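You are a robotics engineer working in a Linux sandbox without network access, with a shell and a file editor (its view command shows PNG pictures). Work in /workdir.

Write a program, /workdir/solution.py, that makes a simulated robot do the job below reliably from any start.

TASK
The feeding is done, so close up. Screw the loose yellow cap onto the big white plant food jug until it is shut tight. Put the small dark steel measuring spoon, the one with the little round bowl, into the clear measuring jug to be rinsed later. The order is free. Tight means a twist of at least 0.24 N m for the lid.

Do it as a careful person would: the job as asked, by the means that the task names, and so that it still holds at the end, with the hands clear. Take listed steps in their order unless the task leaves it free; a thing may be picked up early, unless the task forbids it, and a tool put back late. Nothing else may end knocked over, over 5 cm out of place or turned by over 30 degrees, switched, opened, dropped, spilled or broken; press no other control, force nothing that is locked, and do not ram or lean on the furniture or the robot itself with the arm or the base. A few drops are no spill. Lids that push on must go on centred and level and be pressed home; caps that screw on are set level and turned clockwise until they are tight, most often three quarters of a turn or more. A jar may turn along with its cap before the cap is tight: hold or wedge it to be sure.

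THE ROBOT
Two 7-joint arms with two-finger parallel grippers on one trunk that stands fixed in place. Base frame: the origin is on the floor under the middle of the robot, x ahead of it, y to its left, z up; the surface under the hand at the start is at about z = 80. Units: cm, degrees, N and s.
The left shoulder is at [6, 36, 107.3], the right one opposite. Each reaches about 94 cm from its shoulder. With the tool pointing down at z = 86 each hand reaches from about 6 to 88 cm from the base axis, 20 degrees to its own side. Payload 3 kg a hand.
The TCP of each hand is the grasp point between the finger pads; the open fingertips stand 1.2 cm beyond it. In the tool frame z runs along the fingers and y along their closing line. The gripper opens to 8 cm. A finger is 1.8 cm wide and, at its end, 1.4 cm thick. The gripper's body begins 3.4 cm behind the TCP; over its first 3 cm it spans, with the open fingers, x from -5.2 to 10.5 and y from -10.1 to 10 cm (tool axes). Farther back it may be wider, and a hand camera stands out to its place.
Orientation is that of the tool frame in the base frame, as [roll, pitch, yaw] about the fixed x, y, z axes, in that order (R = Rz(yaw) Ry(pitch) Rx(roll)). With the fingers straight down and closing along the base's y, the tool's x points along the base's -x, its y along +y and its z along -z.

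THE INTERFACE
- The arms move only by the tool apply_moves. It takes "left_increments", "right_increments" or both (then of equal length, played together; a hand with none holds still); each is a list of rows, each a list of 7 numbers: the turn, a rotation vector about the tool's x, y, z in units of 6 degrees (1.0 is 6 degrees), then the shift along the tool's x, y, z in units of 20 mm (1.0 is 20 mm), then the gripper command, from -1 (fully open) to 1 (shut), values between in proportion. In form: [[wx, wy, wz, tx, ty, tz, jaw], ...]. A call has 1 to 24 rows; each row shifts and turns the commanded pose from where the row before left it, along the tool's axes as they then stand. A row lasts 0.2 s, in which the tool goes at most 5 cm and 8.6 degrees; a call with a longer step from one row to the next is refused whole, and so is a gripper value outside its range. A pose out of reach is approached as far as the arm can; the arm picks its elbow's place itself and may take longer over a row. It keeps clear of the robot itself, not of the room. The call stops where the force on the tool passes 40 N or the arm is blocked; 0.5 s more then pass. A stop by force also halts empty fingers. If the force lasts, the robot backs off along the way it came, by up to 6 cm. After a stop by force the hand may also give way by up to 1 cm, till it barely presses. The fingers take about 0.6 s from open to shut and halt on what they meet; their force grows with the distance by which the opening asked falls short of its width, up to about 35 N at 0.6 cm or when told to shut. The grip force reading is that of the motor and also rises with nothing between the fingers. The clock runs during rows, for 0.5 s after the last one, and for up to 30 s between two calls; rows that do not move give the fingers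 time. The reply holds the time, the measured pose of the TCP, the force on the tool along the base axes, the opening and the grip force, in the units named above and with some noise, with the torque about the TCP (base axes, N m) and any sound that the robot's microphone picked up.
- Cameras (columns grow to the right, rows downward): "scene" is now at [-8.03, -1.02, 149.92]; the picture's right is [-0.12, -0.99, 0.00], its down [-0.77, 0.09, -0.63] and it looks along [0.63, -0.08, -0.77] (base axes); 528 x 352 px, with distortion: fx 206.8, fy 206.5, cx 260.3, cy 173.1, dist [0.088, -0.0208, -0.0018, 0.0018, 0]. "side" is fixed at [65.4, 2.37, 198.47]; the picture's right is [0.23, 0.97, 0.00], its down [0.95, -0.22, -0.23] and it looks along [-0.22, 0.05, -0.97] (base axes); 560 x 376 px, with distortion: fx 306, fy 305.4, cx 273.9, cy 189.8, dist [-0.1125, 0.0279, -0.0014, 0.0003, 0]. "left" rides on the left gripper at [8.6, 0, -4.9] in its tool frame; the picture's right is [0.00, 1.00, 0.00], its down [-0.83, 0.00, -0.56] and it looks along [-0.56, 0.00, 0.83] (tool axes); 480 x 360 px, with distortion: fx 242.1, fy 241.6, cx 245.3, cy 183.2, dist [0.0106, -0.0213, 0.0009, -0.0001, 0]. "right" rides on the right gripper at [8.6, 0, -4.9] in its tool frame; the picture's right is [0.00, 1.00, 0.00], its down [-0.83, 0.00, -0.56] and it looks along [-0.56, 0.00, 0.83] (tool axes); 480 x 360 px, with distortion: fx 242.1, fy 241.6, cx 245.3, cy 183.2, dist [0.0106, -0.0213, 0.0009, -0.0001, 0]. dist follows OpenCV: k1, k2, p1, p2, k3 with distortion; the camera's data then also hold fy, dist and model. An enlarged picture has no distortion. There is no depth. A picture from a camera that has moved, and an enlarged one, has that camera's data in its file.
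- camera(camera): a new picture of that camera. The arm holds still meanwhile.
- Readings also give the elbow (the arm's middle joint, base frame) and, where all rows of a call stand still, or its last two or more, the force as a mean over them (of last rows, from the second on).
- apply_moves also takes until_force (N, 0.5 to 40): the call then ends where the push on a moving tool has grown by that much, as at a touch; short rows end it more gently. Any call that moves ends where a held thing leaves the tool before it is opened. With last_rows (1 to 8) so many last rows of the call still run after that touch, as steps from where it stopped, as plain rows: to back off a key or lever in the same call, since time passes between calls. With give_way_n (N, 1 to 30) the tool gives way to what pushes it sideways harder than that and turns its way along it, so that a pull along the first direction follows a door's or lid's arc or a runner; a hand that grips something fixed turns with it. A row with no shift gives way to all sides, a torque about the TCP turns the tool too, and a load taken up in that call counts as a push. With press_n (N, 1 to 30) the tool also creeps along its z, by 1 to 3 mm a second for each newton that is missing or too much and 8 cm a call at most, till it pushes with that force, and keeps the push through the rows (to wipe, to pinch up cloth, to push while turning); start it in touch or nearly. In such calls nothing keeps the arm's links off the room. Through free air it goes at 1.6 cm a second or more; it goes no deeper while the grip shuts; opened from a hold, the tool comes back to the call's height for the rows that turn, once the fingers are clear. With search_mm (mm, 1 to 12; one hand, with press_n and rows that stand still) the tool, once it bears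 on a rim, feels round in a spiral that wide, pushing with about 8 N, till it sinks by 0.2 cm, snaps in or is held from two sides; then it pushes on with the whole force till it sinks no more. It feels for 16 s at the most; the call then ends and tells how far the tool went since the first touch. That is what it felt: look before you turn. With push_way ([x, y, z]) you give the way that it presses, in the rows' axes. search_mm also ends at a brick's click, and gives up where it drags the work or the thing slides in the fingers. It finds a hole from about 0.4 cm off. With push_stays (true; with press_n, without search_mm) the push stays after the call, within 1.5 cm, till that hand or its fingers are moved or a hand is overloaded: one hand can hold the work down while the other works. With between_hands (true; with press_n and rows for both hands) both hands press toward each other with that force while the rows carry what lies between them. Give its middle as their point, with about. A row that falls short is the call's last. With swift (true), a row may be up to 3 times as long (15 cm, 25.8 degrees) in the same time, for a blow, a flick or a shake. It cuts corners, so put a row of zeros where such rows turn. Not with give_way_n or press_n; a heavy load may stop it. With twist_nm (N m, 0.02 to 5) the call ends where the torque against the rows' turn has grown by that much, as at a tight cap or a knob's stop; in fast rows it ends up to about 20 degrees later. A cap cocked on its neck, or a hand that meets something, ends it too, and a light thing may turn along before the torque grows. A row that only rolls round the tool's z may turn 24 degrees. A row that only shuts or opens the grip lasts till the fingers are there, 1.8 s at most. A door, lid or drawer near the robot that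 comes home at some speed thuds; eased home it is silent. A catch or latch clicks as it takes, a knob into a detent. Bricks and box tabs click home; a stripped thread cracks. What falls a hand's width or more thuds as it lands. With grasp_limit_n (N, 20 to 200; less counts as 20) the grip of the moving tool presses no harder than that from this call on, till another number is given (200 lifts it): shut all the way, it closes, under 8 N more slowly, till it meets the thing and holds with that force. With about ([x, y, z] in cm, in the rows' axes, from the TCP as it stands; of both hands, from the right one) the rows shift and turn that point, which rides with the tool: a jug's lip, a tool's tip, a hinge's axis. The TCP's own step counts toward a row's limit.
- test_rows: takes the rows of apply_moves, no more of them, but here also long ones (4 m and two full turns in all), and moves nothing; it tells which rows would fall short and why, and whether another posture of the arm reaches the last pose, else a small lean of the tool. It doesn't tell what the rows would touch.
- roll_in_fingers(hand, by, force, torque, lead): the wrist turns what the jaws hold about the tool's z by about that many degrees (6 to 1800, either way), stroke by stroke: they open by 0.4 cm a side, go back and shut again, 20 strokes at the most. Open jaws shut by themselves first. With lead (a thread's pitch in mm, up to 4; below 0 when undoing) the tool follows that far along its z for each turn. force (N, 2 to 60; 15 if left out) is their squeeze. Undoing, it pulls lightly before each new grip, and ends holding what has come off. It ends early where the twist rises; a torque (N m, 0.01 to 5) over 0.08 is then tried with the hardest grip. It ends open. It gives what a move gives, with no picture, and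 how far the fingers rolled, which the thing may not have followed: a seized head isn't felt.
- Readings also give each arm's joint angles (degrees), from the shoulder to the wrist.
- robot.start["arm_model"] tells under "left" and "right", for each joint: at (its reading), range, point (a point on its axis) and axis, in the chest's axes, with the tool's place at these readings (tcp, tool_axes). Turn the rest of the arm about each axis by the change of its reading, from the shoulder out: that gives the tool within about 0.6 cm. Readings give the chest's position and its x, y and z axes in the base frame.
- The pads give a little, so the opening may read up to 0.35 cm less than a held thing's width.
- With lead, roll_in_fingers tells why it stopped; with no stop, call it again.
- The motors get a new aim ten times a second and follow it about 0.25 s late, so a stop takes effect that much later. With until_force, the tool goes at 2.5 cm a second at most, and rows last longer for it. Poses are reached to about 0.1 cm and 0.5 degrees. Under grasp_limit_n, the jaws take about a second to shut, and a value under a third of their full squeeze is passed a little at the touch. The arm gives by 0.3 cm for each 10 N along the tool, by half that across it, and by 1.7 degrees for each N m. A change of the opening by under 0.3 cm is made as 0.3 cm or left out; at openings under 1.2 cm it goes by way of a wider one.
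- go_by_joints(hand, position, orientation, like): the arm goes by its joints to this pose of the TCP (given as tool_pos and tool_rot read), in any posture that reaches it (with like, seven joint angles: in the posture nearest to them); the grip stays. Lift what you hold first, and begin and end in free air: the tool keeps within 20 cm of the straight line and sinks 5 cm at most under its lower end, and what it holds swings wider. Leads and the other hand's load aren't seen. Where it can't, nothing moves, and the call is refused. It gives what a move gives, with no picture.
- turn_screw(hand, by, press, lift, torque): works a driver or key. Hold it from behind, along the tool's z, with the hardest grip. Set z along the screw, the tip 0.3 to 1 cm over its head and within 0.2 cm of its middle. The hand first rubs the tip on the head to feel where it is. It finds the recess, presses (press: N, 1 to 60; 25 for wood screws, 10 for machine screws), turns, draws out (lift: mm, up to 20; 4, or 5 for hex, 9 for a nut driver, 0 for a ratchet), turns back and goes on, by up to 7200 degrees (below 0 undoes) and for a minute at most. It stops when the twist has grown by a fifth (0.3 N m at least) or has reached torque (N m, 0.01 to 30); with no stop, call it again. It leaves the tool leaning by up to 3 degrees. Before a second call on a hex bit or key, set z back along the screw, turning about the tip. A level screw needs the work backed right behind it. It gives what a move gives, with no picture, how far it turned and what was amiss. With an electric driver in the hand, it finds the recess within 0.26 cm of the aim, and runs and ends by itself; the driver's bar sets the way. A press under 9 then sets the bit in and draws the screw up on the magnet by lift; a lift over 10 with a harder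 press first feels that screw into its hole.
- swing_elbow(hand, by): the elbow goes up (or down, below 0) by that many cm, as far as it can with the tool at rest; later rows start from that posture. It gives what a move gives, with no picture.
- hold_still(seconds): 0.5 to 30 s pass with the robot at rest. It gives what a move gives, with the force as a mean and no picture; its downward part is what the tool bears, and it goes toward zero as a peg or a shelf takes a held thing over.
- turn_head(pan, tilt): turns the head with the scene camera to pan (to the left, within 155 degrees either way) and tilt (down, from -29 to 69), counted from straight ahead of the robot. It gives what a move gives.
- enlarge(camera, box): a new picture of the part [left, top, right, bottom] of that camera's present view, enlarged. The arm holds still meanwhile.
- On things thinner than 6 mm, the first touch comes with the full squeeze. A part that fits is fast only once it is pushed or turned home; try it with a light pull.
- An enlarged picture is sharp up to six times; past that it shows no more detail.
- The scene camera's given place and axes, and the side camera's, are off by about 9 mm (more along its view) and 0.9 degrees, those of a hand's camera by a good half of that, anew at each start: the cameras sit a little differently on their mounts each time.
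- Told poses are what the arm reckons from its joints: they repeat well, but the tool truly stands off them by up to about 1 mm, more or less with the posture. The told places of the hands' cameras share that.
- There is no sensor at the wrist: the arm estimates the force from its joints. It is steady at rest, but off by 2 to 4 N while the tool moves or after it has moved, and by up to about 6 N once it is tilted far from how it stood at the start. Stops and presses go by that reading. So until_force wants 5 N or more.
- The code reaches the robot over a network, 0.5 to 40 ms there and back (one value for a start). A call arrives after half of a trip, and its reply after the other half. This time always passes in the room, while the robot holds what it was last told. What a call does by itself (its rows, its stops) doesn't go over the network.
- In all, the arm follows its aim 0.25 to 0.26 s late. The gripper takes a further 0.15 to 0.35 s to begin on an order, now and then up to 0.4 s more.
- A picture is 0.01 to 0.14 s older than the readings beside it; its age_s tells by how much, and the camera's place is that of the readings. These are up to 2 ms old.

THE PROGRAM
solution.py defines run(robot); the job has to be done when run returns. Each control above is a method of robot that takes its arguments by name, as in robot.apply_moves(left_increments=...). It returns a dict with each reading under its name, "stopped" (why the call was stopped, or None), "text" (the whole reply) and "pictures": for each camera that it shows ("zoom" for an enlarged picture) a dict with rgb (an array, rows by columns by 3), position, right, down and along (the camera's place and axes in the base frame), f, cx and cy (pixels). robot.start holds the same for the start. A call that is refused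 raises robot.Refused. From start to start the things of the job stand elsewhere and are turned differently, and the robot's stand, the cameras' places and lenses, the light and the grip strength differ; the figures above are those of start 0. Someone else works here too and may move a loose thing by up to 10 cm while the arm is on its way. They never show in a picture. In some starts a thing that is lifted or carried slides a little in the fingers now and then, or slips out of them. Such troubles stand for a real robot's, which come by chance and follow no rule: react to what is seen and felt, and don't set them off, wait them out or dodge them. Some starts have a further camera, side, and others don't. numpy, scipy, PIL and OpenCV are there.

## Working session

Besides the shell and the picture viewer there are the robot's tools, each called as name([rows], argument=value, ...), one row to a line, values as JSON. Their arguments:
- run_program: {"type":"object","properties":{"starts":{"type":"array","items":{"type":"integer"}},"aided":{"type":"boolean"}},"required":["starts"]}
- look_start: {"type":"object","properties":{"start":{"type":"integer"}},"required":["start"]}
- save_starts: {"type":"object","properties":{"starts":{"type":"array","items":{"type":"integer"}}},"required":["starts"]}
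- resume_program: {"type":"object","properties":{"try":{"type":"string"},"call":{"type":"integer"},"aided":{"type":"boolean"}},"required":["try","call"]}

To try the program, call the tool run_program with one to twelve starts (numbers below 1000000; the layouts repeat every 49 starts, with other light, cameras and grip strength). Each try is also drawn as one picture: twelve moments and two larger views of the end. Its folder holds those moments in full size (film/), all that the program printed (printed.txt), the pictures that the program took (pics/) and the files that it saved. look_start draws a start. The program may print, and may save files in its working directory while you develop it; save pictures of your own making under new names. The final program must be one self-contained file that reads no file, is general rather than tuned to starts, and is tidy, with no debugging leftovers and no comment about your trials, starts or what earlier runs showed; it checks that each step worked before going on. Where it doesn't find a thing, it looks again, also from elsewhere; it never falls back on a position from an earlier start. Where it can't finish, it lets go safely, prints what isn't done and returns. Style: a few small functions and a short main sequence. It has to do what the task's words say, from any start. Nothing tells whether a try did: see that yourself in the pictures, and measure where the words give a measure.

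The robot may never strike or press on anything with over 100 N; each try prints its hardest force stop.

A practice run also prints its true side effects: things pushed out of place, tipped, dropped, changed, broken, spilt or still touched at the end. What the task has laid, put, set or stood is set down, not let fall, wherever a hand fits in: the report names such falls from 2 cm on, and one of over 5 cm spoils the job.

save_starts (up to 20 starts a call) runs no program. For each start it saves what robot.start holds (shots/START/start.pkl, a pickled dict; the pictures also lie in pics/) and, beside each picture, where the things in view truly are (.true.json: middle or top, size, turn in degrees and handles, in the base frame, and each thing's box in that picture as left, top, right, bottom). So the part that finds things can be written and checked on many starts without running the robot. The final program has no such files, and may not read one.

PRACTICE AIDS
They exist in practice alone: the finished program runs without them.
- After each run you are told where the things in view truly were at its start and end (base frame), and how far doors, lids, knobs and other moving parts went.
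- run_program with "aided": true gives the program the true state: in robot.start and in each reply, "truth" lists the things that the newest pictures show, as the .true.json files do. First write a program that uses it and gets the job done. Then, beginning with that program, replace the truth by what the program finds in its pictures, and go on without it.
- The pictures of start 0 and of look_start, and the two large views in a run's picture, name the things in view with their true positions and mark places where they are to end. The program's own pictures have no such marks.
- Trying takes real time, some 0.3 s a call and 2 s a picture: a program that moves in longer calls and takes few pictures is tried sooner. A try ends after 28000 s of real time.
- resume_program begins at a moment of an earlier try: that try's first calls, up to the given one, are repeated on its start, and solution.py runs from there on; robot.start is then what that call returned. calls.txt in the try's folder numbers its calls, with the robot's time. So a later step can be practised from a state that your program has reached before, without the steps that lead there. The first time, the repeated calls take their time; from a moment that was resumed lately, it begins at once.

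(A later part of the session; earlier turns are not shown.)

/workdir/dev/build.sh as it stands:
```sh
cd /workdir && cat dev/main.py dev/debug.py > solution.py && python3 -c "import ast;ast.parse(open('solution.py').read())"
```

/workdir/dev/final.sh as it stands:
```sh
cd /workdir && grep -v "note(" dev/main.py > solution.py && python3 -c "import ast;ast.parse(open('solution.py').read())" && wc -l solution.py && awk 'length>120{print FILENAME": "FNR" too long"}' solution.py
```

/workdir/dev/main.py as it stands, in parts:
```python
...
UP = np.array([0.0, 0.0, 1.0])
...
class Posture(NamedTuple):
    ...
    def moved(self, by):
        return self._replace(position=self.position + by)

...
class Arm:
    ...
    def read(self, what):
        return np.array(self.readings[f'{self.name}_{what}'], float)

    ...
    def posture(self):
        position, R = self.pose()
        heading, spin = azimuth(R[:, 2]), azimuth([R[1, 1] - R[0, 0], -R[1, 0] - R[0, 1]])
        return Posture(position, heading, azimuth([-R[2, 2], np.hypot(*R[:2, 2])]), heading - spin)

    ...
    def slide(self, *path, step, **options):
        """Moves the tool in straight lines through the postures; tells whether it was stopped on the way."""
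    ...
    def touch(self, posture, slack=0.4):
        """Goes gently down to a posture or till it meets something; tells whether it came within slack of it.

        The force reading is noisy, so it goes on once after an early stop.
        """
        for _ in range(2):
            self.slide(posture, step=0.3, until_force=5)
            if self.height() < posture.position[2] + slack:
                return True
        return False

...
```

View /workdir/dev/a.png

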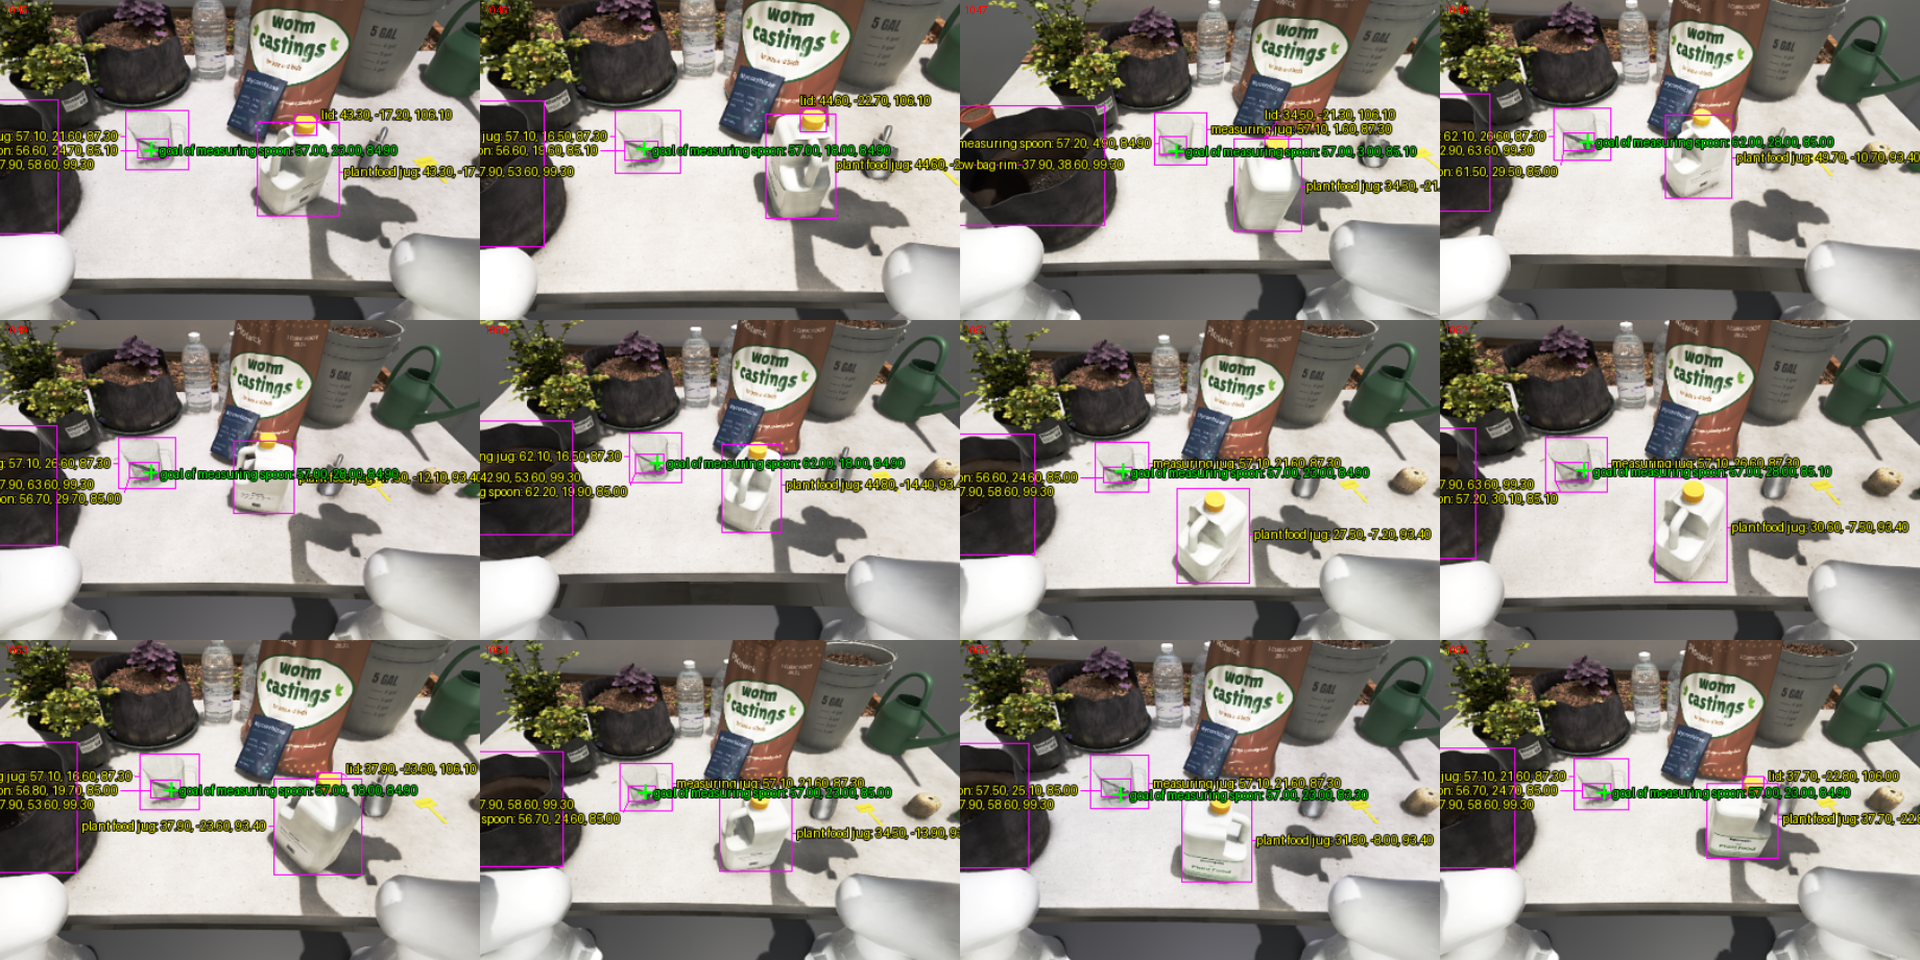

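```bash
cd /workdir; cat > solution.py <<'EOF'
def run(robot):
    print(robot.start['text'][:900])
EOF
```

```text
(no output)
```

resume_program(try="050_start1052", call=58)

```text
start 1052: the program ran to its end; ended at 104 s after 0 calls; force stops 1, the hardest at 40 N; side effects: none; picture: runs/051_start1052/film.png
truly, at the start (base frame, cm): plant food jug middle [30.5, -7.5, 93.4], turned 148.0 degrees; measuring spoon middle [76.0, 10.6, 80.4], turned -25.0 degrees; measuring jug middle [57.1, 26.5, 87.3], turned -90.0 degrees
truly, at the end (base frame, cm): plant food jug middle [30.5, -7.5, 93.4], turned 148.0 degrees; measuring spoon middle [57.2, 30.1, 85.1], turned -79.0 degrees; measuring jug middle [57.1, 26.6, 87.3], turned -90.0 degrees; lid middle [40.3, 16.8, 82.8], turned -101.0 degrees; grow bag rim middle [37.9, 63.6, 99.3]; mycorrhizae pouch middle [70.9, -2.2, 85.4], turned -121.0 degrees
time: 104.3
left_tool_pos: [35.99, 50.01, 135.02]
left_tool_rot: [-179.9, -19.7, 180.0]
left_force: [-0.6, 1.2, -1.5]
left_wrist_torque: [-0.1, 0.13, 0.24]
left_width: 7.95
left_grasp_force: 0.0
left_joint angles: [-20.3, -21.5, 0.3, 97.2, -7.7, 122.8, -23.1]
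left_elbow: [2.31, 34.61, 139.69]
right_tool_pos: [39.9, 14.53, 111.61]
right_tool_rot: [180.0, 0.2, -123.4]
right_force: [-0.5, 0.5, -1.2]
right_wrist_torque: [0.09, 0.04, -0.15]
right_width: 2.23
right_grasp_force: 0.1
right_joint angles: [52.3, 8.9, 4.1, 100.5, -0.7, 70.4, -0.1]
right_elbow: [13.5, -25.3, 137.2]
right joints allow a turn about the tool's z of: [120.0, -210.0]
chest position: [-0.02, -0.02, 107.31]
chest axes: [[1.0, 0.0, 0.0001], [0.0, 1.0, 0.0001], [-0.0001, -0.0001, 1.0]]
head pan, tilt: [0.0, 48.1]
heard: thud
stops so far: 1, the hardest at 40 N
stopped in row 13 (right hand): the held thing left the tool; th
```

resume_program(try="050_start1052", call=56)

```text
start 1052: the program ran to its end; ended at 100 s after 0 calls; force stops 1, the hardest at 40 N; side effects: none; picture: runs/052_start1052/film.png
truly, at the start (base frame, cm): plant food jug middle [30.5, -7.5, 93.4], turned 148.0 degrees; measuring spoon middle [76.0, 10.6, 80.4], turned -25.0 degrees; measuring jug middle [57.1, 26.5, 87.3], turned -90.0 degrees
truly, at the end (base frame, cm): plant food jug middle [30.5, -7.5, 93.4], turned 148.0 degrees; measuring spoon middle [57.2, 30.1, 85.1], turned -79.0 degrees; measuring jug middle [57.1, 26.6, 87.3], turned -90.0 degrees; lid middle [40.0, 15.0, 81.1], turned -90.0 degrees; mycorrhizae pouch middle [70.9, -2.2, 85.4], turned -121.0 degrees; grow bag rim middle [37.9, 63.6, 99.3]; dry leaf middle [67.6, 43.9, 80.2], turned -48.0 degrees; pouch top middle [76.9, -5.8, 92.7]
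time: 99.5
left_tool_pos: [36.01, 50.03, 135.01]
left_tool_rot: [-179.9, -19.8, 180.0]
left_force: [-0.9, 0.9, -0.8]
left_wrist_torque: [-0.06, -0.01, 0.23]
left_width: 7.95
left_grasp_force: 0.0
left_joint angles: [-20.3, -21.5, 0.3, 97.2, -7.7, 122.8, -23.1]
left_elbow: [2.31, 34.61, 139.69]
right_tool_pos: [39.91, 14.6, 81.68]
right_tool_rot: [180.0, 0.0, -123.3]
right_force: [0.8, -0.4, 1.6]
right_wrist_torque: [0.14, 0.05, 0.04]
right_width: 8.0
right_grasp_force: 0.1
right_joint angles: [54.6, 32.2, 1.5, 113.8, -1.4, 34.0, 0.5]
right_elbow: [19.6, -16.4, 129.6]
right joints allow a turn about the tool's z of: [150.0, -240.0]
chest position: [-0.01, -0.01, 107.31]
chest axes: [[1.0, 0.0, 0.0], [0.0, 1.0, 0.0], [0.0, 0.0, 1.0]]
head pan, tilt: [0.0, 48.1]
stops so far: 1, the hardest at 40 N
```

resume_program(try="050_start1052", call=24)

```text
start 1052: the program ran to its end; ended at 42 s after 0 calls; force stops 0; side effects: none; picture: runs/053_start1052/film.png
truly, at the start (base frame, cm): plant food jug middle [30.5, -7.5, 93.4], turned 148.0 degrees; measuring spoon middle [76.0, 10.6, 80.4], turned -25.0 degrees; measuring jug middle [57.1, 26.5, 87.3], turned -90.0 degrees
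truly, at the end (base frame, cm): plant food jug middle [30.5, -7.5, 93.4], turned 148.0 degrees; measuring spoon middle [76.0, 10.6, 80.4], turned -25.0 degrees; measuring jug middle [57.1, 26.5, 87.3], turned -90.0 degrees; mycorrhizae pouch middle [70.9, -2.2, 85.4], turned -121.0 degrees; pouch top middle [76.9, -5.8, 92.7]; dry leaf middle [67.6, 43.9, 80.2], turned -48.0 degrees; lid middle [40.0, 15.0, 81.1], turned -90.0 degrees; worm castings sack middle [89.3, -17.1, 90.5], turned -125.0 degrees; full water bottle middle [108.3, 13.0, 96.3], turned -87.0 degrees; part-used water bottle middle [110.2, -4.0, 96.3], turned -122.0 degrees; large plant saucer middle [102.5, 42.1, 81.2], turned -90.0 degrees; planted grow bag middle [102.3, 42.2, 96.4], turned -90.0 degrees
time: 41.6
left_tool_pos: [72.34, 11.99, 83.48]
left_tool_rot: [-179.9, 10.2, 155.2]
left_force: [-0.3, 0.7, 0.9]
left_wrist_torque: [-0.03, -0.09, 0.26]
left_width: 4.0
left_grasp_force: 0.0
left_joint angles: [19.1, 40.7, 0.8, 98.4, 0.9, 30.9, -5.9]
left_elbow: [31.31, 27.11, 125.89]
right_tool_pos: [35.97, -50.02, 135.0]
right_tool_rot: [179.9, -20.0, -179.7]
right_force: [1.3, -1.1, -0.1]
right_wrist_torque: [0.1, 0.18, -0.11]
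right_width: 8.0
right_grasp_force: 0.1
right_joint angles: [-20.2, -21.5, 0.3, 97.2, -7.9, 122.9, -23.4]
right_elbow: [2.4, -34.6, 139.7]
left joints allow a turn about the tool's z of: [230.0, -150.0]
chest position: [-0.02, -0.01, 107.31]
chest axes: [[1.0, 0.0, 0.0001], [0.0, 1.0, 0.0], [-0.0001, 0.0, 1.0]]
head pan, tilt: [0.0, 48.1]
```

resume_program(try="050_start1052", call=27)

```text
start 1052: the program ran to its end; ended at 46 s after 0 calls; force stops 1, the hardest at 40 N; side effects: tablespoon is still touched; picture: runs/054_start1052/film.png
truly, at the start (base frame, cm): plant food jug middle [30.5, -7.5, 93.4], turned 148.0 degrees; measuring spoon middle [76.0, 10.6, 80.4], turned -25.0 degrees; measuring jug middle [57.1, 26.5, 87.3], turned -90.0 degrees
truly, at the end (base frame, cm): plant food jug middle [30.5, -7.5, 93.4], turned 148.0 degrees; measuring spoon middle [76.0, 10.6, 80.4], turned -23.0 degrees; measuring jug middle [57.1, 26.5, 87.3], turned -90.0 degrees; bark crumb middle [68.6, 14.4, 80.1], turned -55.0 degrees; mycorrhizae pouch middle [70.9, -2.2, 85.4], turned -121.0 degrees; pouch top middle [76.9, -5.8, 92.7]; lid middle [40.0, 15.0, 81.1], turned -90.0 degrees; worm castings sack middle [89.3, -17.1, 90.5], turned -125.0 degrees; full water bottle middle [108.3, 13.0, 96.3], turned -87.0 degrees; large plant saucer middle [102.5, 42.1, 81.2], turned -90.0 degrees; part-used water bottle middle [110.2, -4.0, 96.3], turned -122.0 degrees; planted grow bag middle [102.3, 42.2, 96.4], turned -90.0 degrees
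time: 45.9
left_tool_pos: [72.56, 12.01, 81.5]
left_tool_rot: [-179.9, 10.1, 155.8]
left_force: [-1.5, -0.1, -1.6]
left_mean force: [-1.47, -0.12, -1.57]
left_wrist_torque: [0.09, -0.16, 0.18]
left_width: 1.86
left_grasp_force: 44.8
left_joint angles: [19.1, 43.2, 0.7, 97.3, 0.9, 29.5, -5.4]
left_elbow: [32.09, 26.8, 124.7]
right_tool_pos: [35.99, -50.03, 135.0]
right_tool_rot: [179.9, -20.0, -179.7]
right_force: [1.3, -1.5, 0.3]
right_mean force: [1.36, -1.48, 0.24]
right_wrist_torque: [0.19, 0.17, -0.17]
right_width: 8.0
right_grasp_force: 0.1
right_joint angles: [-20.2, -21.5, 0.3, 97.2, -7.9, 122.9, -23.4]
right_elbow: [2.4, -34.6, 139.7]
left joints allow a turn about the tool's z of: [230.0, -150.0]
chest position: [-0.01, -0.01, 107.31]
chest axes: [[1.0, 0.0, 0.0], [0.0, 1.0, 0.0], [0.0, 0.0, 1.0]]
head pan, tilt: [0.0, 48.1]
stops so far: 1, the hardest at 40 N
```

resume_program(try="050_start1052", call=25)

```text
start 1052: the program ran to its end; ended at 44 s after 0 calls; force stops 1, the hardest at 40 N; side effects: none; picture: runs/055_start1052/film.png
truly, at the start (base frame, cm): plant food jug middle [30.5, -7.5, 93.4], turned 148.0 degrees; measuring spoon middle [76.0, 10.6, 80.4], turned -25.0 degrees; measuring jug middle [57.1, 26.5, 87.3], turned -90.0 degrees
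truly, at the end (base frame, cm): plant food jug middle [30.5, -7.5, 93.4], turned 148.0 degrees; measuring spoon middle [76.0, 10.6, 80.4], turned -25.0 degrees; measuring jug middle [57.1, 26.5, 87.3], turned -90.0 degrees; bark crumb middle [68.6, 14.4, 80.1], turned -55.0 degrees; mycorrhizae pouch middle [70.9, -2.2, 85.4], turned -121.0 degrees; pouch top middle [76.9, -5.8, 92.7]; lid middle [40.0, 15.0, 81.1], turned -90.0 degrees; worm castings sack middle [89.3, -17.1, 90.5], turned -125.0 degrees; full water bottle middle [108.3, 13.0, 96.3], turned -87.0 degrees; large plant saucer middle [102.5, 42.1, 81.2], turned -90.0 degrees; part-used water bottle middle [110.2, -4.0, 96.3], turned -122.0 degrees; planted grow bag middle [102.3, 42.2, 96.4], turned -90.0 degrees
time: 43.8
left_tool_pos: [72.51, 11.99, 81.36]
left_tool_rot: [-179.9, 10.1, 155.2]
left_force: [0.1, 0.2, 0.4]
left_wrist_torque: [0.01, -0.07, 0.32]
left_width: 4.0
left_grasp_force: 0.0
left_joint angles: [19.0, 43.3, 0.8, 97.3, 0.8, 29.3, -5.9]
left_elbow: [32.11, 26.91, 124.59]
right_tool_pos: [35.97, -50.02, 135.0]
right_tool_rot: [179.9, -20.0, -179.7]
right_force: [1.1, -1.5, 0.3]
right_wrist_torque: [0.21, 0.17, -0.15]
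right_width: 8.0
right_grasp_force: 0.1
right_joint angles: [-20.2, -21.5, 0.3, 97.2, -7.9, 122.9, -23.4]
right_elbow: [2.4, -34.6, 139.7]
left joints allow a turn about the tool's z of: [230.0, -150.0]
chest position: [-0.01, -0.01, 107.31]
chest axes: [[1.0, 0.0, 0.0], [0.0, 1.0, 0.0], [0.0, 0.0, 1.0]]
head pan, tilt: [0.0, 48.1]
stops so far: 1, the hardest at 40 N
stopped in row 9 (left hand): the force on the tool passed its limit at 40 N (the readings are f
```

```bash
cd /workdir; cat > solution.py <<'EOF'
def run(robot):
    print(robot.start['text'][-500:])
EOF
grep -h "passed its limit" runs/*/notes.txt | cut -c1-330 | tail -20; grep -h "touch<pick_up_spoon" runs/04[5-9]*/notes.txt | cut -c1-300 | tail -30
```

```text
51 apply_moves slide<move t=73.7 left [82.75, 24.59, 97.21] [177.6, 4.0, 66.0] w=7.97 F=[0.4, 0.2, -0.5] T=[-0.11, 0.05, 0.12] stopped in row 8 (left hand): the force on the tool passed its limit at 57 N (the readings are from after the stop); the commanded pose is now the measured one 
64 apply_moves slide<move t=92.2 left [81.81, 24.65, 98.31] [179.7, 9.9, 63.5] w=7.97 F=[-0.2, 0.4, -0.7] T=[-0.18, 0.05, 0.09] stopped in row 6 (left hand): the force on the tool passed its limit at 43 N (the readings are from after the stop); the commanded pose is now the measured one 
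77 apply_moves slide<move t=110.8 left [82.79, 24.9, 97.26] [177.5, 3.4, 66.0] w=7.97 F=[-1.4, 0.1, -1.6] T=[0.05, -0.27, 0.19] stopped in row 8 (left hand): the force on the tool passed its limit at 58 N (the readings are from after the stop); the commanded pose is now the measured one 
```

resume_program(try="050_start1052", call=25)

```text
start 1052: the program ran to its end; ended at 44 s after 0 calls; force stops 1, the hardest at 40 N; side effects: none; picture: runs/056_start1052/film.png
truly, at the start (base frame, cm): plant food jug middle [30.5, -7.5, 93.4], turned 148.0 degrees; measuring spoon middle [76.0, 10.6, 80.4], turned -25.0 degrees; measuring jug middle [57.1, 26.5, 87.3], turned -90.0 degrees
truly, at the end (base frame, cm): plant food jug middle [30.5, -7.5, 93.4], turned 148.0 degrees; measuring spoon middle [76.0, 10.6, 80.4], turned -25.0 degrees; measuring jug middle [57.1, 26.5, 87.3], turned -90.0 degrees; bark crumb middle [68.6, 14.4, 80.1], turned -55.0 degrees; mycorrhizae pouch middle [70.9, -2.2, 85.4], turned -121.0 degrees; pouch top middle [76.9, -5.8, 92.7]; lid middle [40.0, 15.0, 81.1], turned -90.0 degrees; worm castings sack middle [89.3, -17.1, 90.5], turned -125.0 degrees; full water bottle middle [108.3, 13.0, 96.3], turned -87.0 degrees; large plant saucer middle [102.5, 42.1, 81.2], turned -90.0 degrees; part-used water bottle middle [110.2, -4.0, 96.3], turned -122.0 degrees; planted grow bag middle [102.3, 42.2, 96.4], turned -90.0 degrees
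orce: 0.1
right_joint angles: [-20.2, -21.5, 0.3, 97.2, -7.9, 122.9, -23.4]
right_elbow: [2.4, -34.6, 139.7]
left joints allow a turn about the tool's z of: [230.0, -150.0]
chest position: [-0.01, -0.01, 107.31]
chest axes: [[1.0, 0.0, 0.0], [0.0, 1.0, 0.0], [0.0, 0.0, 1.0]]
head pan, tilt: [0.0, 48.1]
stops so far: 1, the hardest at 40 N
stopped in row 9 (left hand): the force on the tool passed its limit at 40 N (the readings are from after the stop); the commanded pose is now the measured one
```

```bash
cd /workdir; sh dev/final.sh; md5sum solution.py; grep -h "touch<pick_up_spoon" runs/0[34]*/notes.txt | cut -c1-330 | tail -40; ls runs/045_start1044; grep -l . runs/*/notes.txt | wc -l
```

```text
863 solution.py
e48cc55f5148cd28cc4d686825f043ca  solution.py
calls.txt
film
film.png
pics
printed.txt
solution.py
153
```

```bash
cd /workdir; ls runs/*/notes.txt | cut -d/ -f2 | cut -d_ -f1 | uniq -c | tr '\n' ' '; echo; grep -h "touch" runs/0[34]*/notes.txt | grep spoon | cut -c1-330 | tail -40
```

```text
      3 015       8 016      12 017      12 020       2 021      12 022       2 023      12 024      10 029      12 030      12 031       6 033      12 034      12 035       1 037       1 038       1 039      12 040       1 041      10 042       1 043       1 044      10 049 
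```

```bash
cd /workdir; head -50 runs/049_start1044/notes.txt | cut -c1-260; grep -n "note(" dev/main.py
```

```text
    TRUTH plant food jug [51.9, -6.0, 93.4] yaw 64.0 tilt 0
    TRUTH measuring spoon [81.0, 10.6, 80.4] yaw -25.0 tilt 10
    TRUTH measuring jug [62.1, 26.5, 87.3] yaw -90.0 tilt 1
1 go_by_joints swing<go<cross<park t=4.2 left [35.98, 50.09, 134.93] [-179.7, -19.9, 179.9] w=8.01 F=[1.0, -0.3, 1.1] T=[0.03, 0.07, 0.01]  
2 go_by_joints swing<go<cross<park t=6.1 right [35.95, -50.03, 135.06] [179.9, -20.0, 179.9] w=8.01 F=[1.0, 0.9, 1.4] T=[0.1, 0.09, 0.01]  
3 turn_head head_view<lookouts<guesses<locate<put_spoon_in_beaker
4 camera head_view<lookouts<guesses<locate<put_spoon_in_beaker
5 enlarge head_view<lookouts<guesses<locate<put_spoon_in_beaker
    find jug [51.93 -4.53 64.  ] 0.45 ERR [0.03 1.47] yaw 64.0
6 go_by_joints swing<go<cross<travel t=10.6 right [54.03, -3.06, 119.96] [179.9, -26.0, -145.6] w=8.01 F=[-0.4, 1.1, 1.0] T=[0.0, 0.11, 0.09]  
    TRUTH lid [45.0, 15.0, 81.1] yaw -90.0 tilt 0
7 camera view<hand_views<locate<put_spoon_in_beaker<attempt
    find neck [51.9  -6.02  0.  ] 0.60 ERR [ 0.   -0.02] yaw 64.0
8 go_by_joints swing<go<cross<park t=13.8 right [36.1, -49.96, 134.95] [179.9, -20.0, -180.0] w=8.01 F=[0.0, 1.6, 1.4] T=[0.05, -0.06, 0.05]  
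9 turn_head head_view<lookouts<guesses<locate<put_spoon_in_beaker
10 camera head_view<lookouts<guesses<locate<put_spoon_in_beaker
11 enlarge head_view<lookouts<guesses<locate<put_spoon_in_beaker
    find beaker [ 64.02  29.75 272.  ] 0.36 ERR [1.92 1.75] yaw -90.0
12 go_by_joints swing<go<cross<travel t=17.8 left [64.88, 29.65, 119.92] [180.0, -26.2, 173.8] w=8.01 F=[3.3, 0.2, 1.2] T=[0.04, 0.23, -0.02]  
13 camera view<hand_views<locate<put_spoon_in_beaker<attempt
    find beaker [ 62.31  27.86 268.  ] 0.46 ERR [ 0.21 -0.14] yaw -90.0
14 go_by_joints swing<go<cross<park t=20.9 left [36.09, 49.94, 135.02] [-179.7, -20.1, 179.6] w=8.01 F=[0.7, 0.4, -1.0] T=[0.08, 0.1, -0.02]  
15 turn_head head_view<lookouts<guesses<locate<pick_up_spoon
16 camera head_view<lookouts<guesses<locate<pick_up_spoon
17 enlarge head_view<lookouts<guesses<locate<pick_up_spoon
    find spoon [ 87.2   10.81 -23.  ] 0.45 ERR [2.48 1.94] yaw -25.0
18 go_by_joints swing<go<cross<travel t=25.0 left [63.16, 18.37, 119.99] [179.9, 4.9, 162.8] w=8.01 F=[0.0, -1.3, -0.2] T=[0.24, 0.09, 0.03]  
19 camera view<hand_views<locate<pick_up_spoon<put_spoon_in_beaker
    find spoon [ 84.68   8.78 -24.88] 0.51 ERR [-0.04 -0.09] yaw -25.0
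    choose left [77.33 12.18 81.45] -24.88 10.00 0.00 room 2.09
20 go_by_joints swing<go<cross<travel t=27.5 left [77.34, 12.34, 105.97] [179.8, 10.0, 155.2] w=8.01 F=[0.0, -2.6, -1.1] T=[0.24, 0.03, 0.26]  
21 apply_moves slide<move t=35.0 left [77.3, 11.99, 90.54] [-179.8, 10.2, 155.3] w=8.01 F=[0.4, -1.2, -0.2] T=[0.22, -0.02, 0.06]  
22 camera view<approach<pick_up_spoon<put_spoon_in_beaker<attempt
    find spoon [ 84.86   8.83 -25.  ] 0.37 ERR [ 0.15 -0.04] yaw -25.0
23 apply_moves grip<pick_up_spoon<put_spoon_in_beaker t=36.5 left [77.3, 11.99, 90.54] [-179.8, 10.3, 155.3] w=4.0 F=[0.5, -1.2, -0.3] T=[0.23, -0.01, 0.06]  
24 apply_moves slide<touch t=41.8 left [77.37, 12.23, 83.47] [-179.6, 10.0, 154.9] w=4.0 F=[1.2, -1.1, 1.3] T=[0.19, 0.29, 0.02]  
25 apply_moves slide<touch t=44.1 left [77.42, 12.2, 81.35] [-179.7, 9.9, 154.9] w=4.0 F=[-1.7, -2.5, -1.3] T=[0.42, -0.17, 0.11] stopped in row 9 (left hand): the force on the tool changed by as much as was asked; the commanded pose now lies on the row's line
26 apply_moves slide<move t=44.9 left [77.54, 12.31, 81.45] [179.9, 9.7, 154.8] w=4.0 F=[-1.9, -2.2, -2.2] T=[0.38, -0.16, 0.11]  
27 apply_moves grip<take<pick_up_spoon t=46.2 left [77.52, 12.33, 81.55] [179.9, 9.7, 154.8] w=1.85 F=[-1.5, -1.9, -2.4] T=[0.35, -0.13, 0.16]  
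    choose left [61.57 30.25 99.5 ] -72.76 -48.00 0.00 room 3.71
28 apply_moves slide<move t=48.6 left [77.5, 12.26, 105.88] [179.9, 9.5, 154.8] w=1.85 F=[-0.4, -1.8, -0.6] T=[0.27, 0.21, -0.03]  
    TRUTH measuring spoon [81.0, 10.6, 104.8] yaw -26.0 tilt 10
29 go_by_joints swing<go<cross<travel t=50.4 left [63.32, 24.72, 109.6] [-180.0, -23.9, 107.4] w=1.85 F=[-0.1, -2.3, -1.6] T=[0.34, -0.01, -0.06]  
    TRUTH measuring spoon [64.1, 22.3, 106.5] yaw -74.0 tilt 24
30 camera view<approach<put_spoon_in_beaker<attempt<achieve
    find beaker [ 62.38  28.02 268.  ] 0.29 ERR [0.28 0.02] yaw -90.0
31 apply_moves slide<move t=53.6 left [61.64, 30.38, 95.49] [-179.8, -48.1, 106.8] w=1.85 F=[-0.5, -0.4, -1.7] T=[0.31, -0.07, -0.04]  
    TRUTH measuring spoon [62.0, 29.3, 91.6] yaw -75.0 tilt 48
32 apply_moves grip<release<put_spoon_in_beaker t=54.9 left [61.64, 30.39, 95.49] [-179.7, -48.1, 106.8] w=3.37 F=[-0.4, -0.3, -1.5] T=[0.31, -0.06, -0.03]  
    TRUTH measuring spoon [62.3, 30.0, 84.9] yaw -81.0 tilt 44
238:    note('find', name, place, score)
246:    note('inside', climb(lambda places: view.agreement(placed(thirds, places)).min(1), place, (0.1, 0.1, 0))[1])
256:    note('dark', np.percentile(inside, 0.2) / np.percentile(beside, 3))
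493:    if isinstance(best[1], Posture): note('choose', best[0].name, best[1].position, *map(float, best[1][1:]), 'room', most)
798:    note('seat', arm.height() - NECK_TOP)
801:        note('search', arm.height() - NECK_TOP, arm.pose()[0] - above.position)
814:    note('find', 'jug', bench.places['jug'], 0)
826:    note('roll', rolled, stopped)
854:        note('TROUBLE', step.__name__, trouble)
```

```bash
cd /workdir; python3 - <<'EOF'
import glob,re
n=0; out=[]
for f in sorted(glob.glob('runs/0[34]*/notes.txt')):
    L=open(f).read().splitlines()
    for i,l in enumerate(L):
        if 'slide<touch' in l and 'stopped' in l and re.search(r'w=(4|3\.9|5\.[89])',l):
            m=re.search(r'\[([-\d.]+), ([-\d.]+), ([-\d.]+)\] \[([-\d.]+), ([-\d.]+)',l)
            F=re.search(r'F=\[.*?\]',l).group()
            out.append((f.split('/')[1],float(m.group(3)),float(m.group(5)),F,l.split('stopped')[1][:70]))
for o in out[-70:]: print(o)
EOF
```

```text
('035_start323', 108.39, 10.0, 'F=[0.7, -0.1, 0.0]', ' in row 11 (left hand): the force on the tool changed by as much as wa')
('035_start328', 81.28, 10.3, 'F=[1.2, -0.8, 1.6]', ' in row 8 (left hand): the force on the tool changed by as much as was')
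('035_start328', 108.48, -0.1, 'F=[0.0, 0.0, 2.2]', ' in row 10 (left hand): the force on the tool changed by as much as wa')
('035_start330', 81.39, 10.1, 'F=[0.0, 0.7, 1.2]', ' in row 9 (left hand): the force on the tool changed by as much as was')
('035_start330', 108.38, 20.0, 'F=[-0.1, 0.3, 0.8]', ' in row 11 (right hand): the force on the tool changed by as much as w')
('035_start334', 81.23, 0.1, 'F=[-0.5, 1.3, 1.0]', ' in row 8 (left hand): the force on the tool changed by as much as was')
('035_start334', 108.5, 9.9, 'F=[-0.7, 0.1, 2.1]', ' in row 10 (right hand): the force on the tool changed by as much as w')
('035_start342', 81.45, -5.9, 'F=[1.5, 2.6, 1.6]', ' in row 8 (right hand): the force on the tool changed by as much as wa')
('035_start342', 108.38, 10.2, 'F=[-0.2, 0.9, 2.1]', ' in row 11 (right hand): the force on the tool changed by as much as w')
('037_start1000', 81.36, 10.1, 'F=[-0.4, -0.4, -1.0]', ' in row 9 (left hand): the force on the tool changed by as much as was')
('037_start1000', 81.39, -15.2, 'F=[0.7, -2.1, 1.9]', ' in row 9 (left hand): the force on the tool changed by as much as was')
('037_start1000', 108.45, -0.3, 'F=[-0.4, -0.3, 0.3]', ' in row 10 (right hand): the force on the tool changed by as much as w')
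('040_start1000', 81.34, 10.0, 'F=[0.7, 0.3, -0.4]', ' in row 9 (left hand): the force on the tool changed by as much as was')
('040_start1000', 81.45, -25.1, 'F=[1.3, -2.4, 3.1]', ' in row 7 (left hand): the force on the tool changed by as much as was')
('040_start1000', 108.44, -0.1, 'F=[0.9, 0.2, 0.7]', ' in row 10 (right hand): the force on the tool changed by as much as w')
('040_start1012', 81.36, 10.0, 'F=[-0.9, 0.3, 1.2]', ' in row 9 (right hand): the force on the tool changed by as much as wa')
('040_start1012', 108.39, 0.0, 'F=[-0.9, -0.3, 0.3]', ' in row 11 (right hand): the force on the tool changed by as much as w')
('040_start1013', 81.35, 9.7, 'F=[-0.8, -0.5, 0.0]', ' in row 9 (left hand): the force on the tool changed by as much as was')
('040_start1013', 108.47, 0.0, 'F=[0.5, -0.4, 1.0]', ' in row 10 (right hand): the force on the tool changed by as much as w')
('040_start1014', 81.34, 9.9, 'F=[-0.7, -0.9, 1.0]', ' in row 9 (left hand): the force on the tool changed by as much as was')
('040_start1014', 106.9, 0.0, 'F=[0.9, -1.2, 1.1]', ' in row 15 (left hand): the force on the tool changed by as much as wa')
('040_start1015', 81.39, 10.0, 'F=[0.5, 0.7, -0.1]', ' in row 8 (left hand): the force on the tool changed by as much as was')
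('040_start1015', 108.46, 0.1, 'F=[0.2, -0.9, 0.1]', ' in row 10 (left hand): the force on the tool changed by as much as wa')
('040_start1016', 81.4, 10.0, 'F=[0.7, -0.7, -0.5]', ' in row 9 (left hand): the force on the tool changed by as much as was')
('040_start1016', 108.52, 19.8, 'F=[-0.9, -0.3, 0.5]', ' in row 10 (right hand): the force on the tool changed by as much as w')
('040_start1017', 81.37, 10.2, 'F=[-0.2, 1.3, 0.9]', ' in row 8 (left hand): the force on the tool changed by as much as was')
('040_start1017', 107.08, 0.0, 'F=[0.4, -0.6, -0.5]', ' in row 15 (right hand): the force on the tool changed by as much as w')
('040_start1018', 81.42, 10.1, 'F=[-0.3, -1.2, 0.0]', ' in row 9 (left hand): the force on the tool changed by as much as was')
('040_start1018', 108.49, 0.2, 'F=[-1.1, 0.0, 1.4]', ' in row 10 (right hand): the force on the tool changed by as much as w')
('040_start1019', 81.39, 10.3, 'F=[-1.2, 2.2, 1.0]', ' in row 8 (right hand): the force on the tool changed by as much as wa')
('040_start1019', 108.51, 0.3, 'F=[0.2, 0.6, -0.1]', ' in row 10 (right hand): the force on the tool changed by as much as w')
('040_start1020', 81.22, 0.0, 'F=[0.9, 0.8, 0.7]', ' in row 9 (left hand): the force on the tool changed by as much as was')
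('040_start1020', 108.52, -0.2, 'F=[1.7, -0.8, -1.0]', ' in row 10 (right hand): the force on the tool changed by as much as w')
('040_start1021', 81.36, 9.8, 'F=[-0.6, 0.0, -1.6]', ' in row 9 (right hand): the force on the tool changed by as much as wa')
('040_start1021', 106.72, 0.3, 'F=[1.2, 1.1, 2.0]', ' in row 16 (left hand): the force on the tool changed by as much as wa')
('040_start1022', 81.36, 10.1, 'F=[0.5, 0.1, 0.8]', ' in row 9 (left hand): the force on the tool changed by as much as was')
('040_start1022', 81.34, 10.0, 'F=[0.0, -0.7, -0.2]', ' in row 8 (left hand): the force on the tool changed by as much as was')
('041_start1022', 106.67, -0.4, 'F=[0.0, 1.7, 1.3]', ' in row 16 (right hand): the force on the tool changed by as much as w')
('042_start1023', 108.34, 0.2, 'F=[0.1, -0.4, 1.1]', ' in row 10 (right hand): the force on the tool changed by as much as w')
('042_start1026', 106.76, 0.1, 'F=[0.2, -1.4, 0.5]', ' in row 15 (left hand): the force on the tool changed by as much as wa')
('042_start1027', 108.28, -0.1, 'F=[0.2, -0.5, 1.4]', ' in row 11 (right hand): the force on the tool changed by as much as w')
('042_start1028', 106.7, 0.2, 'F=[-1.2, 1.4, 0.7]', ' in row 16 (right hand): the force on the tool changed by as much as w')
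('042_start1031', 108.34, 0.2, 'F=[0.9, 0.2, -0.2]', ' in row 10 (right hand): the force on the tool changed by as much as w')
('042_start1032', 81.72, 0.3, 'F=[-0.9, -0.7, 1.5]', ' in row 17 (right hand): the force on the tool changed by as much as w')
('042_start1032', 81.73, -0.4, 'F=[-0.2, -1.4, 0.7]', ' in row 17 (right hand): the force on the tool changed by as much as w')
('043_start1032', 106.57, -0.3, 'F=[-0.7, 0.5, 0.9]', ' in row 16 (left hand): the force on the tool changed by as much as wa')
('044_start1025', 108.5, 0.1, 'F=[0.8, -0.4, 0.3]', ' in row 10 (left hand): the force on the tool changed by as much as wa')
('049_start1000', 81.34, 9.9, 'F=[-0.7, -1.4, -0.5]', ' in row 9 (left hand): the force on the tool changed by as much as was')
('049_start1000', 106.94, 0.0, 'F=[1.6, -0.4, 1.3]', ' in row 15 (right hand): the force on the tool changed by as much as w')
('049_start1022', 81.34, 10.1, 'F=[0.9, -0.1, -0.6]', ' in row 9 (left hand): the force on the tool changed by as much as was')
('049_start1022', 107.15, 0.1, 'F=[1.2, 1.3, 1.4]', ' in row 14 (right hand): the force on the tool changed by as much as w')
('049_start1023', 81.36, 10.2, 'F=[-0.9, -0.1, -0.6]', ' in row 9 (left hand): the force on the tool changed by as much as was')
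('049_start1023', 81.5, -24.9, 'F=[0.1, 0.5, 2.5]', ' in row 8 (left hand): the force on the tool changed by as much as was')
('049_start1023', 106.69, 0.2, 'F=[0.8, -0.8, 1.9]', ' in row 16 (right hand): the force on the tool changed by as much as w')
('049_start1035', 81.33, 10.2, 'F=[0.0, -0.9, -1.1]', ' in row 9 (left hand): the force on the tool changed by as much as was')
('049_start1035', 108.32, 9.9, 'F=[0.9, 0.0, -0.7]', ' in row 11 (left hand): the force on the tool changed by as much as wa')
('049_start1038', 81.38, 9.9, 'F=[-0.4, 1.8, 0.1]', ' in row 9 (right hand): the force on the tool changed by as much as wa')
('049_start1038', 108.73, 0.1, 'F=[-0.4, 0.0, 0.2]', ' in row 10 (right hand): the force on the tool changed by as much as w')
('049_start1039', 81.38, 10.1, 'F=[-0.3, -1.1, 1.5]', ' in row 9 (left hand): the force on the tool changed by as much as was')
('049_start1039', 81.23, 0.1, 'F=[-0.2, -0.4, 1.4]', ' in row 8 (left hand): the force on the tool changed by as much as was')
('049_start1039', 108.21, -0.1, 'F=[0.6, -0.6, 3.0]', ' in row 11 (left hand): the force on the tool changed by as much as wa')
('049_start1041', 81.35, 10.0, 'F=[1.5, 0.1, -0.2]', ' in row 8 (left hand): the force on the tool changed by as much as was')
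('049_start1041', 81.39, -15.0, 'F=[1.5, -2.3, 2.3]', ' in row 9 (left hand): the force on the tool changed by as much as was')
('049_start1041', 106.87, 0.0, 'F=[-0.2, -0.3, 2.0]', ' in row 16 (right hand): the force on the tool changed by as much as w')
('049_start1044', 81.35, 9.9, 'F=[-1.7, -2.5, -1.3]', ' in row 9 (left hand): the force on the tool changed by as much as was')
('049_start1044', 108.47, 0.0, 'F=[0.1, 0.8, 1.8]', ' in row 11 (right hand): the force on the tool changed by as much as w')
('049_start293', 81.22, -6.0, 'F=[-0.9, 0.2, 1.7]', ' in row 9 (right hand): the force on the tool changed by as much as wa')
('049_start293', 108.3, 10.3, 'F=[-0.5, -0.2, 2.6]', ' in row 11 (right hand): the force on the tool changed by as much as w')
('049_start64', 81.36, 10.4, 'F=[-0.9, 1.7, -0.6]', ' in row 9 (left hand): the force on the tool changed by as much as was')
('049_start64', 108.53, 0.2, 'F=[-0.5, 0.3, -0.5]', ' in row 11 (right hand): the force on the tool changed by as much as w')
```

```bash
cd /workdir/dev; cat ed.py; python3 - <<'EOF'
s = open('main.py').read()
old = '''        The force reading is noisy, so it goes on once after an early stop.
        """
        for _ in range(2):
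            self.slide(posture, step=0.3, until_force=5)
'''
new = '''        The last centimetre is the slowest. The force reading is noisy, so it goes on once after an early stop.
        """
        for _ in range(2):
            if not self.slide(posture.moved(UP), step=0.3, until_force=5):
                self.slide(posture, step=0.1, until_force=5)
'''
assert s.count(old) == 1
open('main.py', 'w').write(s.replace(old, new))
EOF
sh build.sh; grep -n "\.touch(" main.py
```

```text
s=open('/workdir/dev/main.py').read()
def rep(a,b):
    global s
    assert s.count(a)==1,(s.count(a),a)
    s=s.replace(a,b)
def between(a,b,new):
    global s
    i=s.index(a); j=s.index(b,i); s=s[:i]+new+s[j:]
def save(): open('/workdir/dev/main.py','w').write(s)
652:                arm.touch(source)
681:    if not arm.touch(grasp.moved(-0.6 * UP), 1.1):
722:    if not arm.touch(grasp):
798:    arm.touch(above.moved(-4.7 * UP), 3)
823:    if not arm.touch(above.moved(-4 * UP)):
```

run_program(starts=[1052,1049,1047,1046,1044,1039])

```text
start 1052: the program ran to its end; ended at 191 s after 84 calls; force stops 0; side effects: none; picture: runs/057_start1052/film.png
truly, at the start (base frame, cm): plant food jug middle [30.5, -7.5, 93.4], turned 148.0 degrees; measuring spoon middle [76.0, 10.6, 80.4], turned -25.0 degrees; measuring jug middle [57.1, 26.5, 87.3], turned -90.0 degrees
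truly, at the end (base frame, cm): plant food jug middle [30.4, -7.5, 93.4], turned 144.0 degrees; measuring spoon middle [56.5, 29.6, 85.1], turned -67.0 degrees; measuring jug middle [57.1, 26.5, 87.3], turned -90.0 degrees; grow bag rim middle [37.9, 63.6, 99.3]

start 1049: the program ran to its end; ended at 191 s after 98 calls; force stops 0; side effects: none; picture: runs/057_start1049/film.png
truly, at the start (base frame, cm): plant food jug middle [47.6, -12.0, 93.4], turned 78.0 degrees; measuring spoon middle [76.0, 10.6, 80.4], turned -25.0 degrees; measuring jug middle [57.1, 26.5, 87.3], turned -90.0 degrees
truly, at the end (base frame, cm): plant food jug middle [47.6, -12.0, 93.4], turned 72.0 degrees; measuring spoon middle [57.4, 30.2, 85.1], turned -77.0 degrees; measuring jug middle [57.1, 26.6, 87.3], turned -90.0 degrees; grow bag rim middle [37.9, 63.6, 99.3]

start 1047: the program ran to its end; ended at 198 s after 92 calls; force stops 0; side effects: none; picture: runs/057_start1047/film.png
truly, at the start (base frame, cm): plant food jug middle [34.5, -21.2, 93.4], turned 1.0 degrees; measuring spoon middle [76.0, -14.4, 80.4], turned -25.0 degrees; measuring jug middle [57.1, 1.5, 87.3], turned -90.0 degrees; pouch top middle [76.9, -30.7, 92.7]
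truly, at the end (base frame, cm): plant food jug middle [34.5, -21.2, 93.4], turned -2.0 degrees; measuring spoon middle [57.2, 4.9, 84.9], turned -82.0 degrees; measuring jug middle [57.1, 1.5, 87.3], turned -90.0 degrees; grow bag rim middle [37.9, 38.6, 99.3]; lid middle [34.5, -21.2, 106.1], turned 20.0 degrees

start 1046: the program ran to its end; ended at 191 s after 85 calls; force stops 0; side effects: none; picture: runs/057_start1046/film.png
truly, at the start (base frame, cm): plant food jug middle [44.6, -22.7, 93.4], turned -174.0 degrees; measuring spoon middle [76.0, 0.6, 80.4], turned -25.0 degrees; measuring jug middle [57.1, 16.5, 87.3], turned -90.0 degrees; sack top middle [95.4, -29.5, 113.2]; pouch top middle [76.9, -15.8, 92.7]
truly, at the end (base frame, cm): plant food jug middle [44.6, -22.7, 93.4], turned -175.0 degrees; measuring spoon middle [56.6, 19.7, 85.0], turned -65.0 degrees; measuring jug middle [57.1, 16.6, 87.3], turned -90.0 degrees; grow bag rim middle [37.9, 53.6, 99.3]; lid middle [44.6, -22.7, 106.1], turned -28.0 degrees

start 1044: the program ran to its end; ended at 189 s after 84 calls; force stops 0; side effects: none; picture: runs/057_start1044/film.png
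truly, at the start (base frame, cm): plant food jug middle [51.9, -6.0, 93.4], turned 64.0 degrees; measuring spoon middle [81.0, 10.6, 80.4], turned -25.0 degrees; measuring jug middle [62.1, 26.5, 87.3], turned -90.0 degrees; pouch top middle [81.9, -5.8, 92.7]
truly, at the end (base frame, cm): plant food jug middle [51.9, -6.0, 93.4], turned 61.0 degrees; measuring spoon middle [62.3, 29.9, 84.9], turned -81.0 degrees; measuring jug middle [62.1, 26.6, 87.3], turned -90.0 degrees; grow bag rim middle [42.9, 63.6, 99.3]

start 1039: the program ran to its end; ended at 185 s after 83 calls; force stops 0; side effects: none; picture: runs/057_start1039/film.png
truly, at the start (base frame, cm): plant food jug middle [42.1, -8.8, 93.4], turned 151.0 degrees; measuring spoon middle [76.0, 5.6, 80.4], turned -25.0 degrees; measuring jug middle [57.1, 21.5, 87.3], turned -90.0 degrees; sack top middle [95.4, -24.5, 113.2]; pouch top middle [76.9, -10.8, 92.7]
truly, at the end (base frame, cm): plant food jug middle [42.1, -8.8, 93.4], turned 149.0 degrees; measuring spoon middle [56.6, 24.7, 85.1], turned -65.0 degrees; measuring jug middle [57.1, 21.6, 87.3], turned -90.0 degrees; grow bag rim middle [37.9, 58.6, 99.3]
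```

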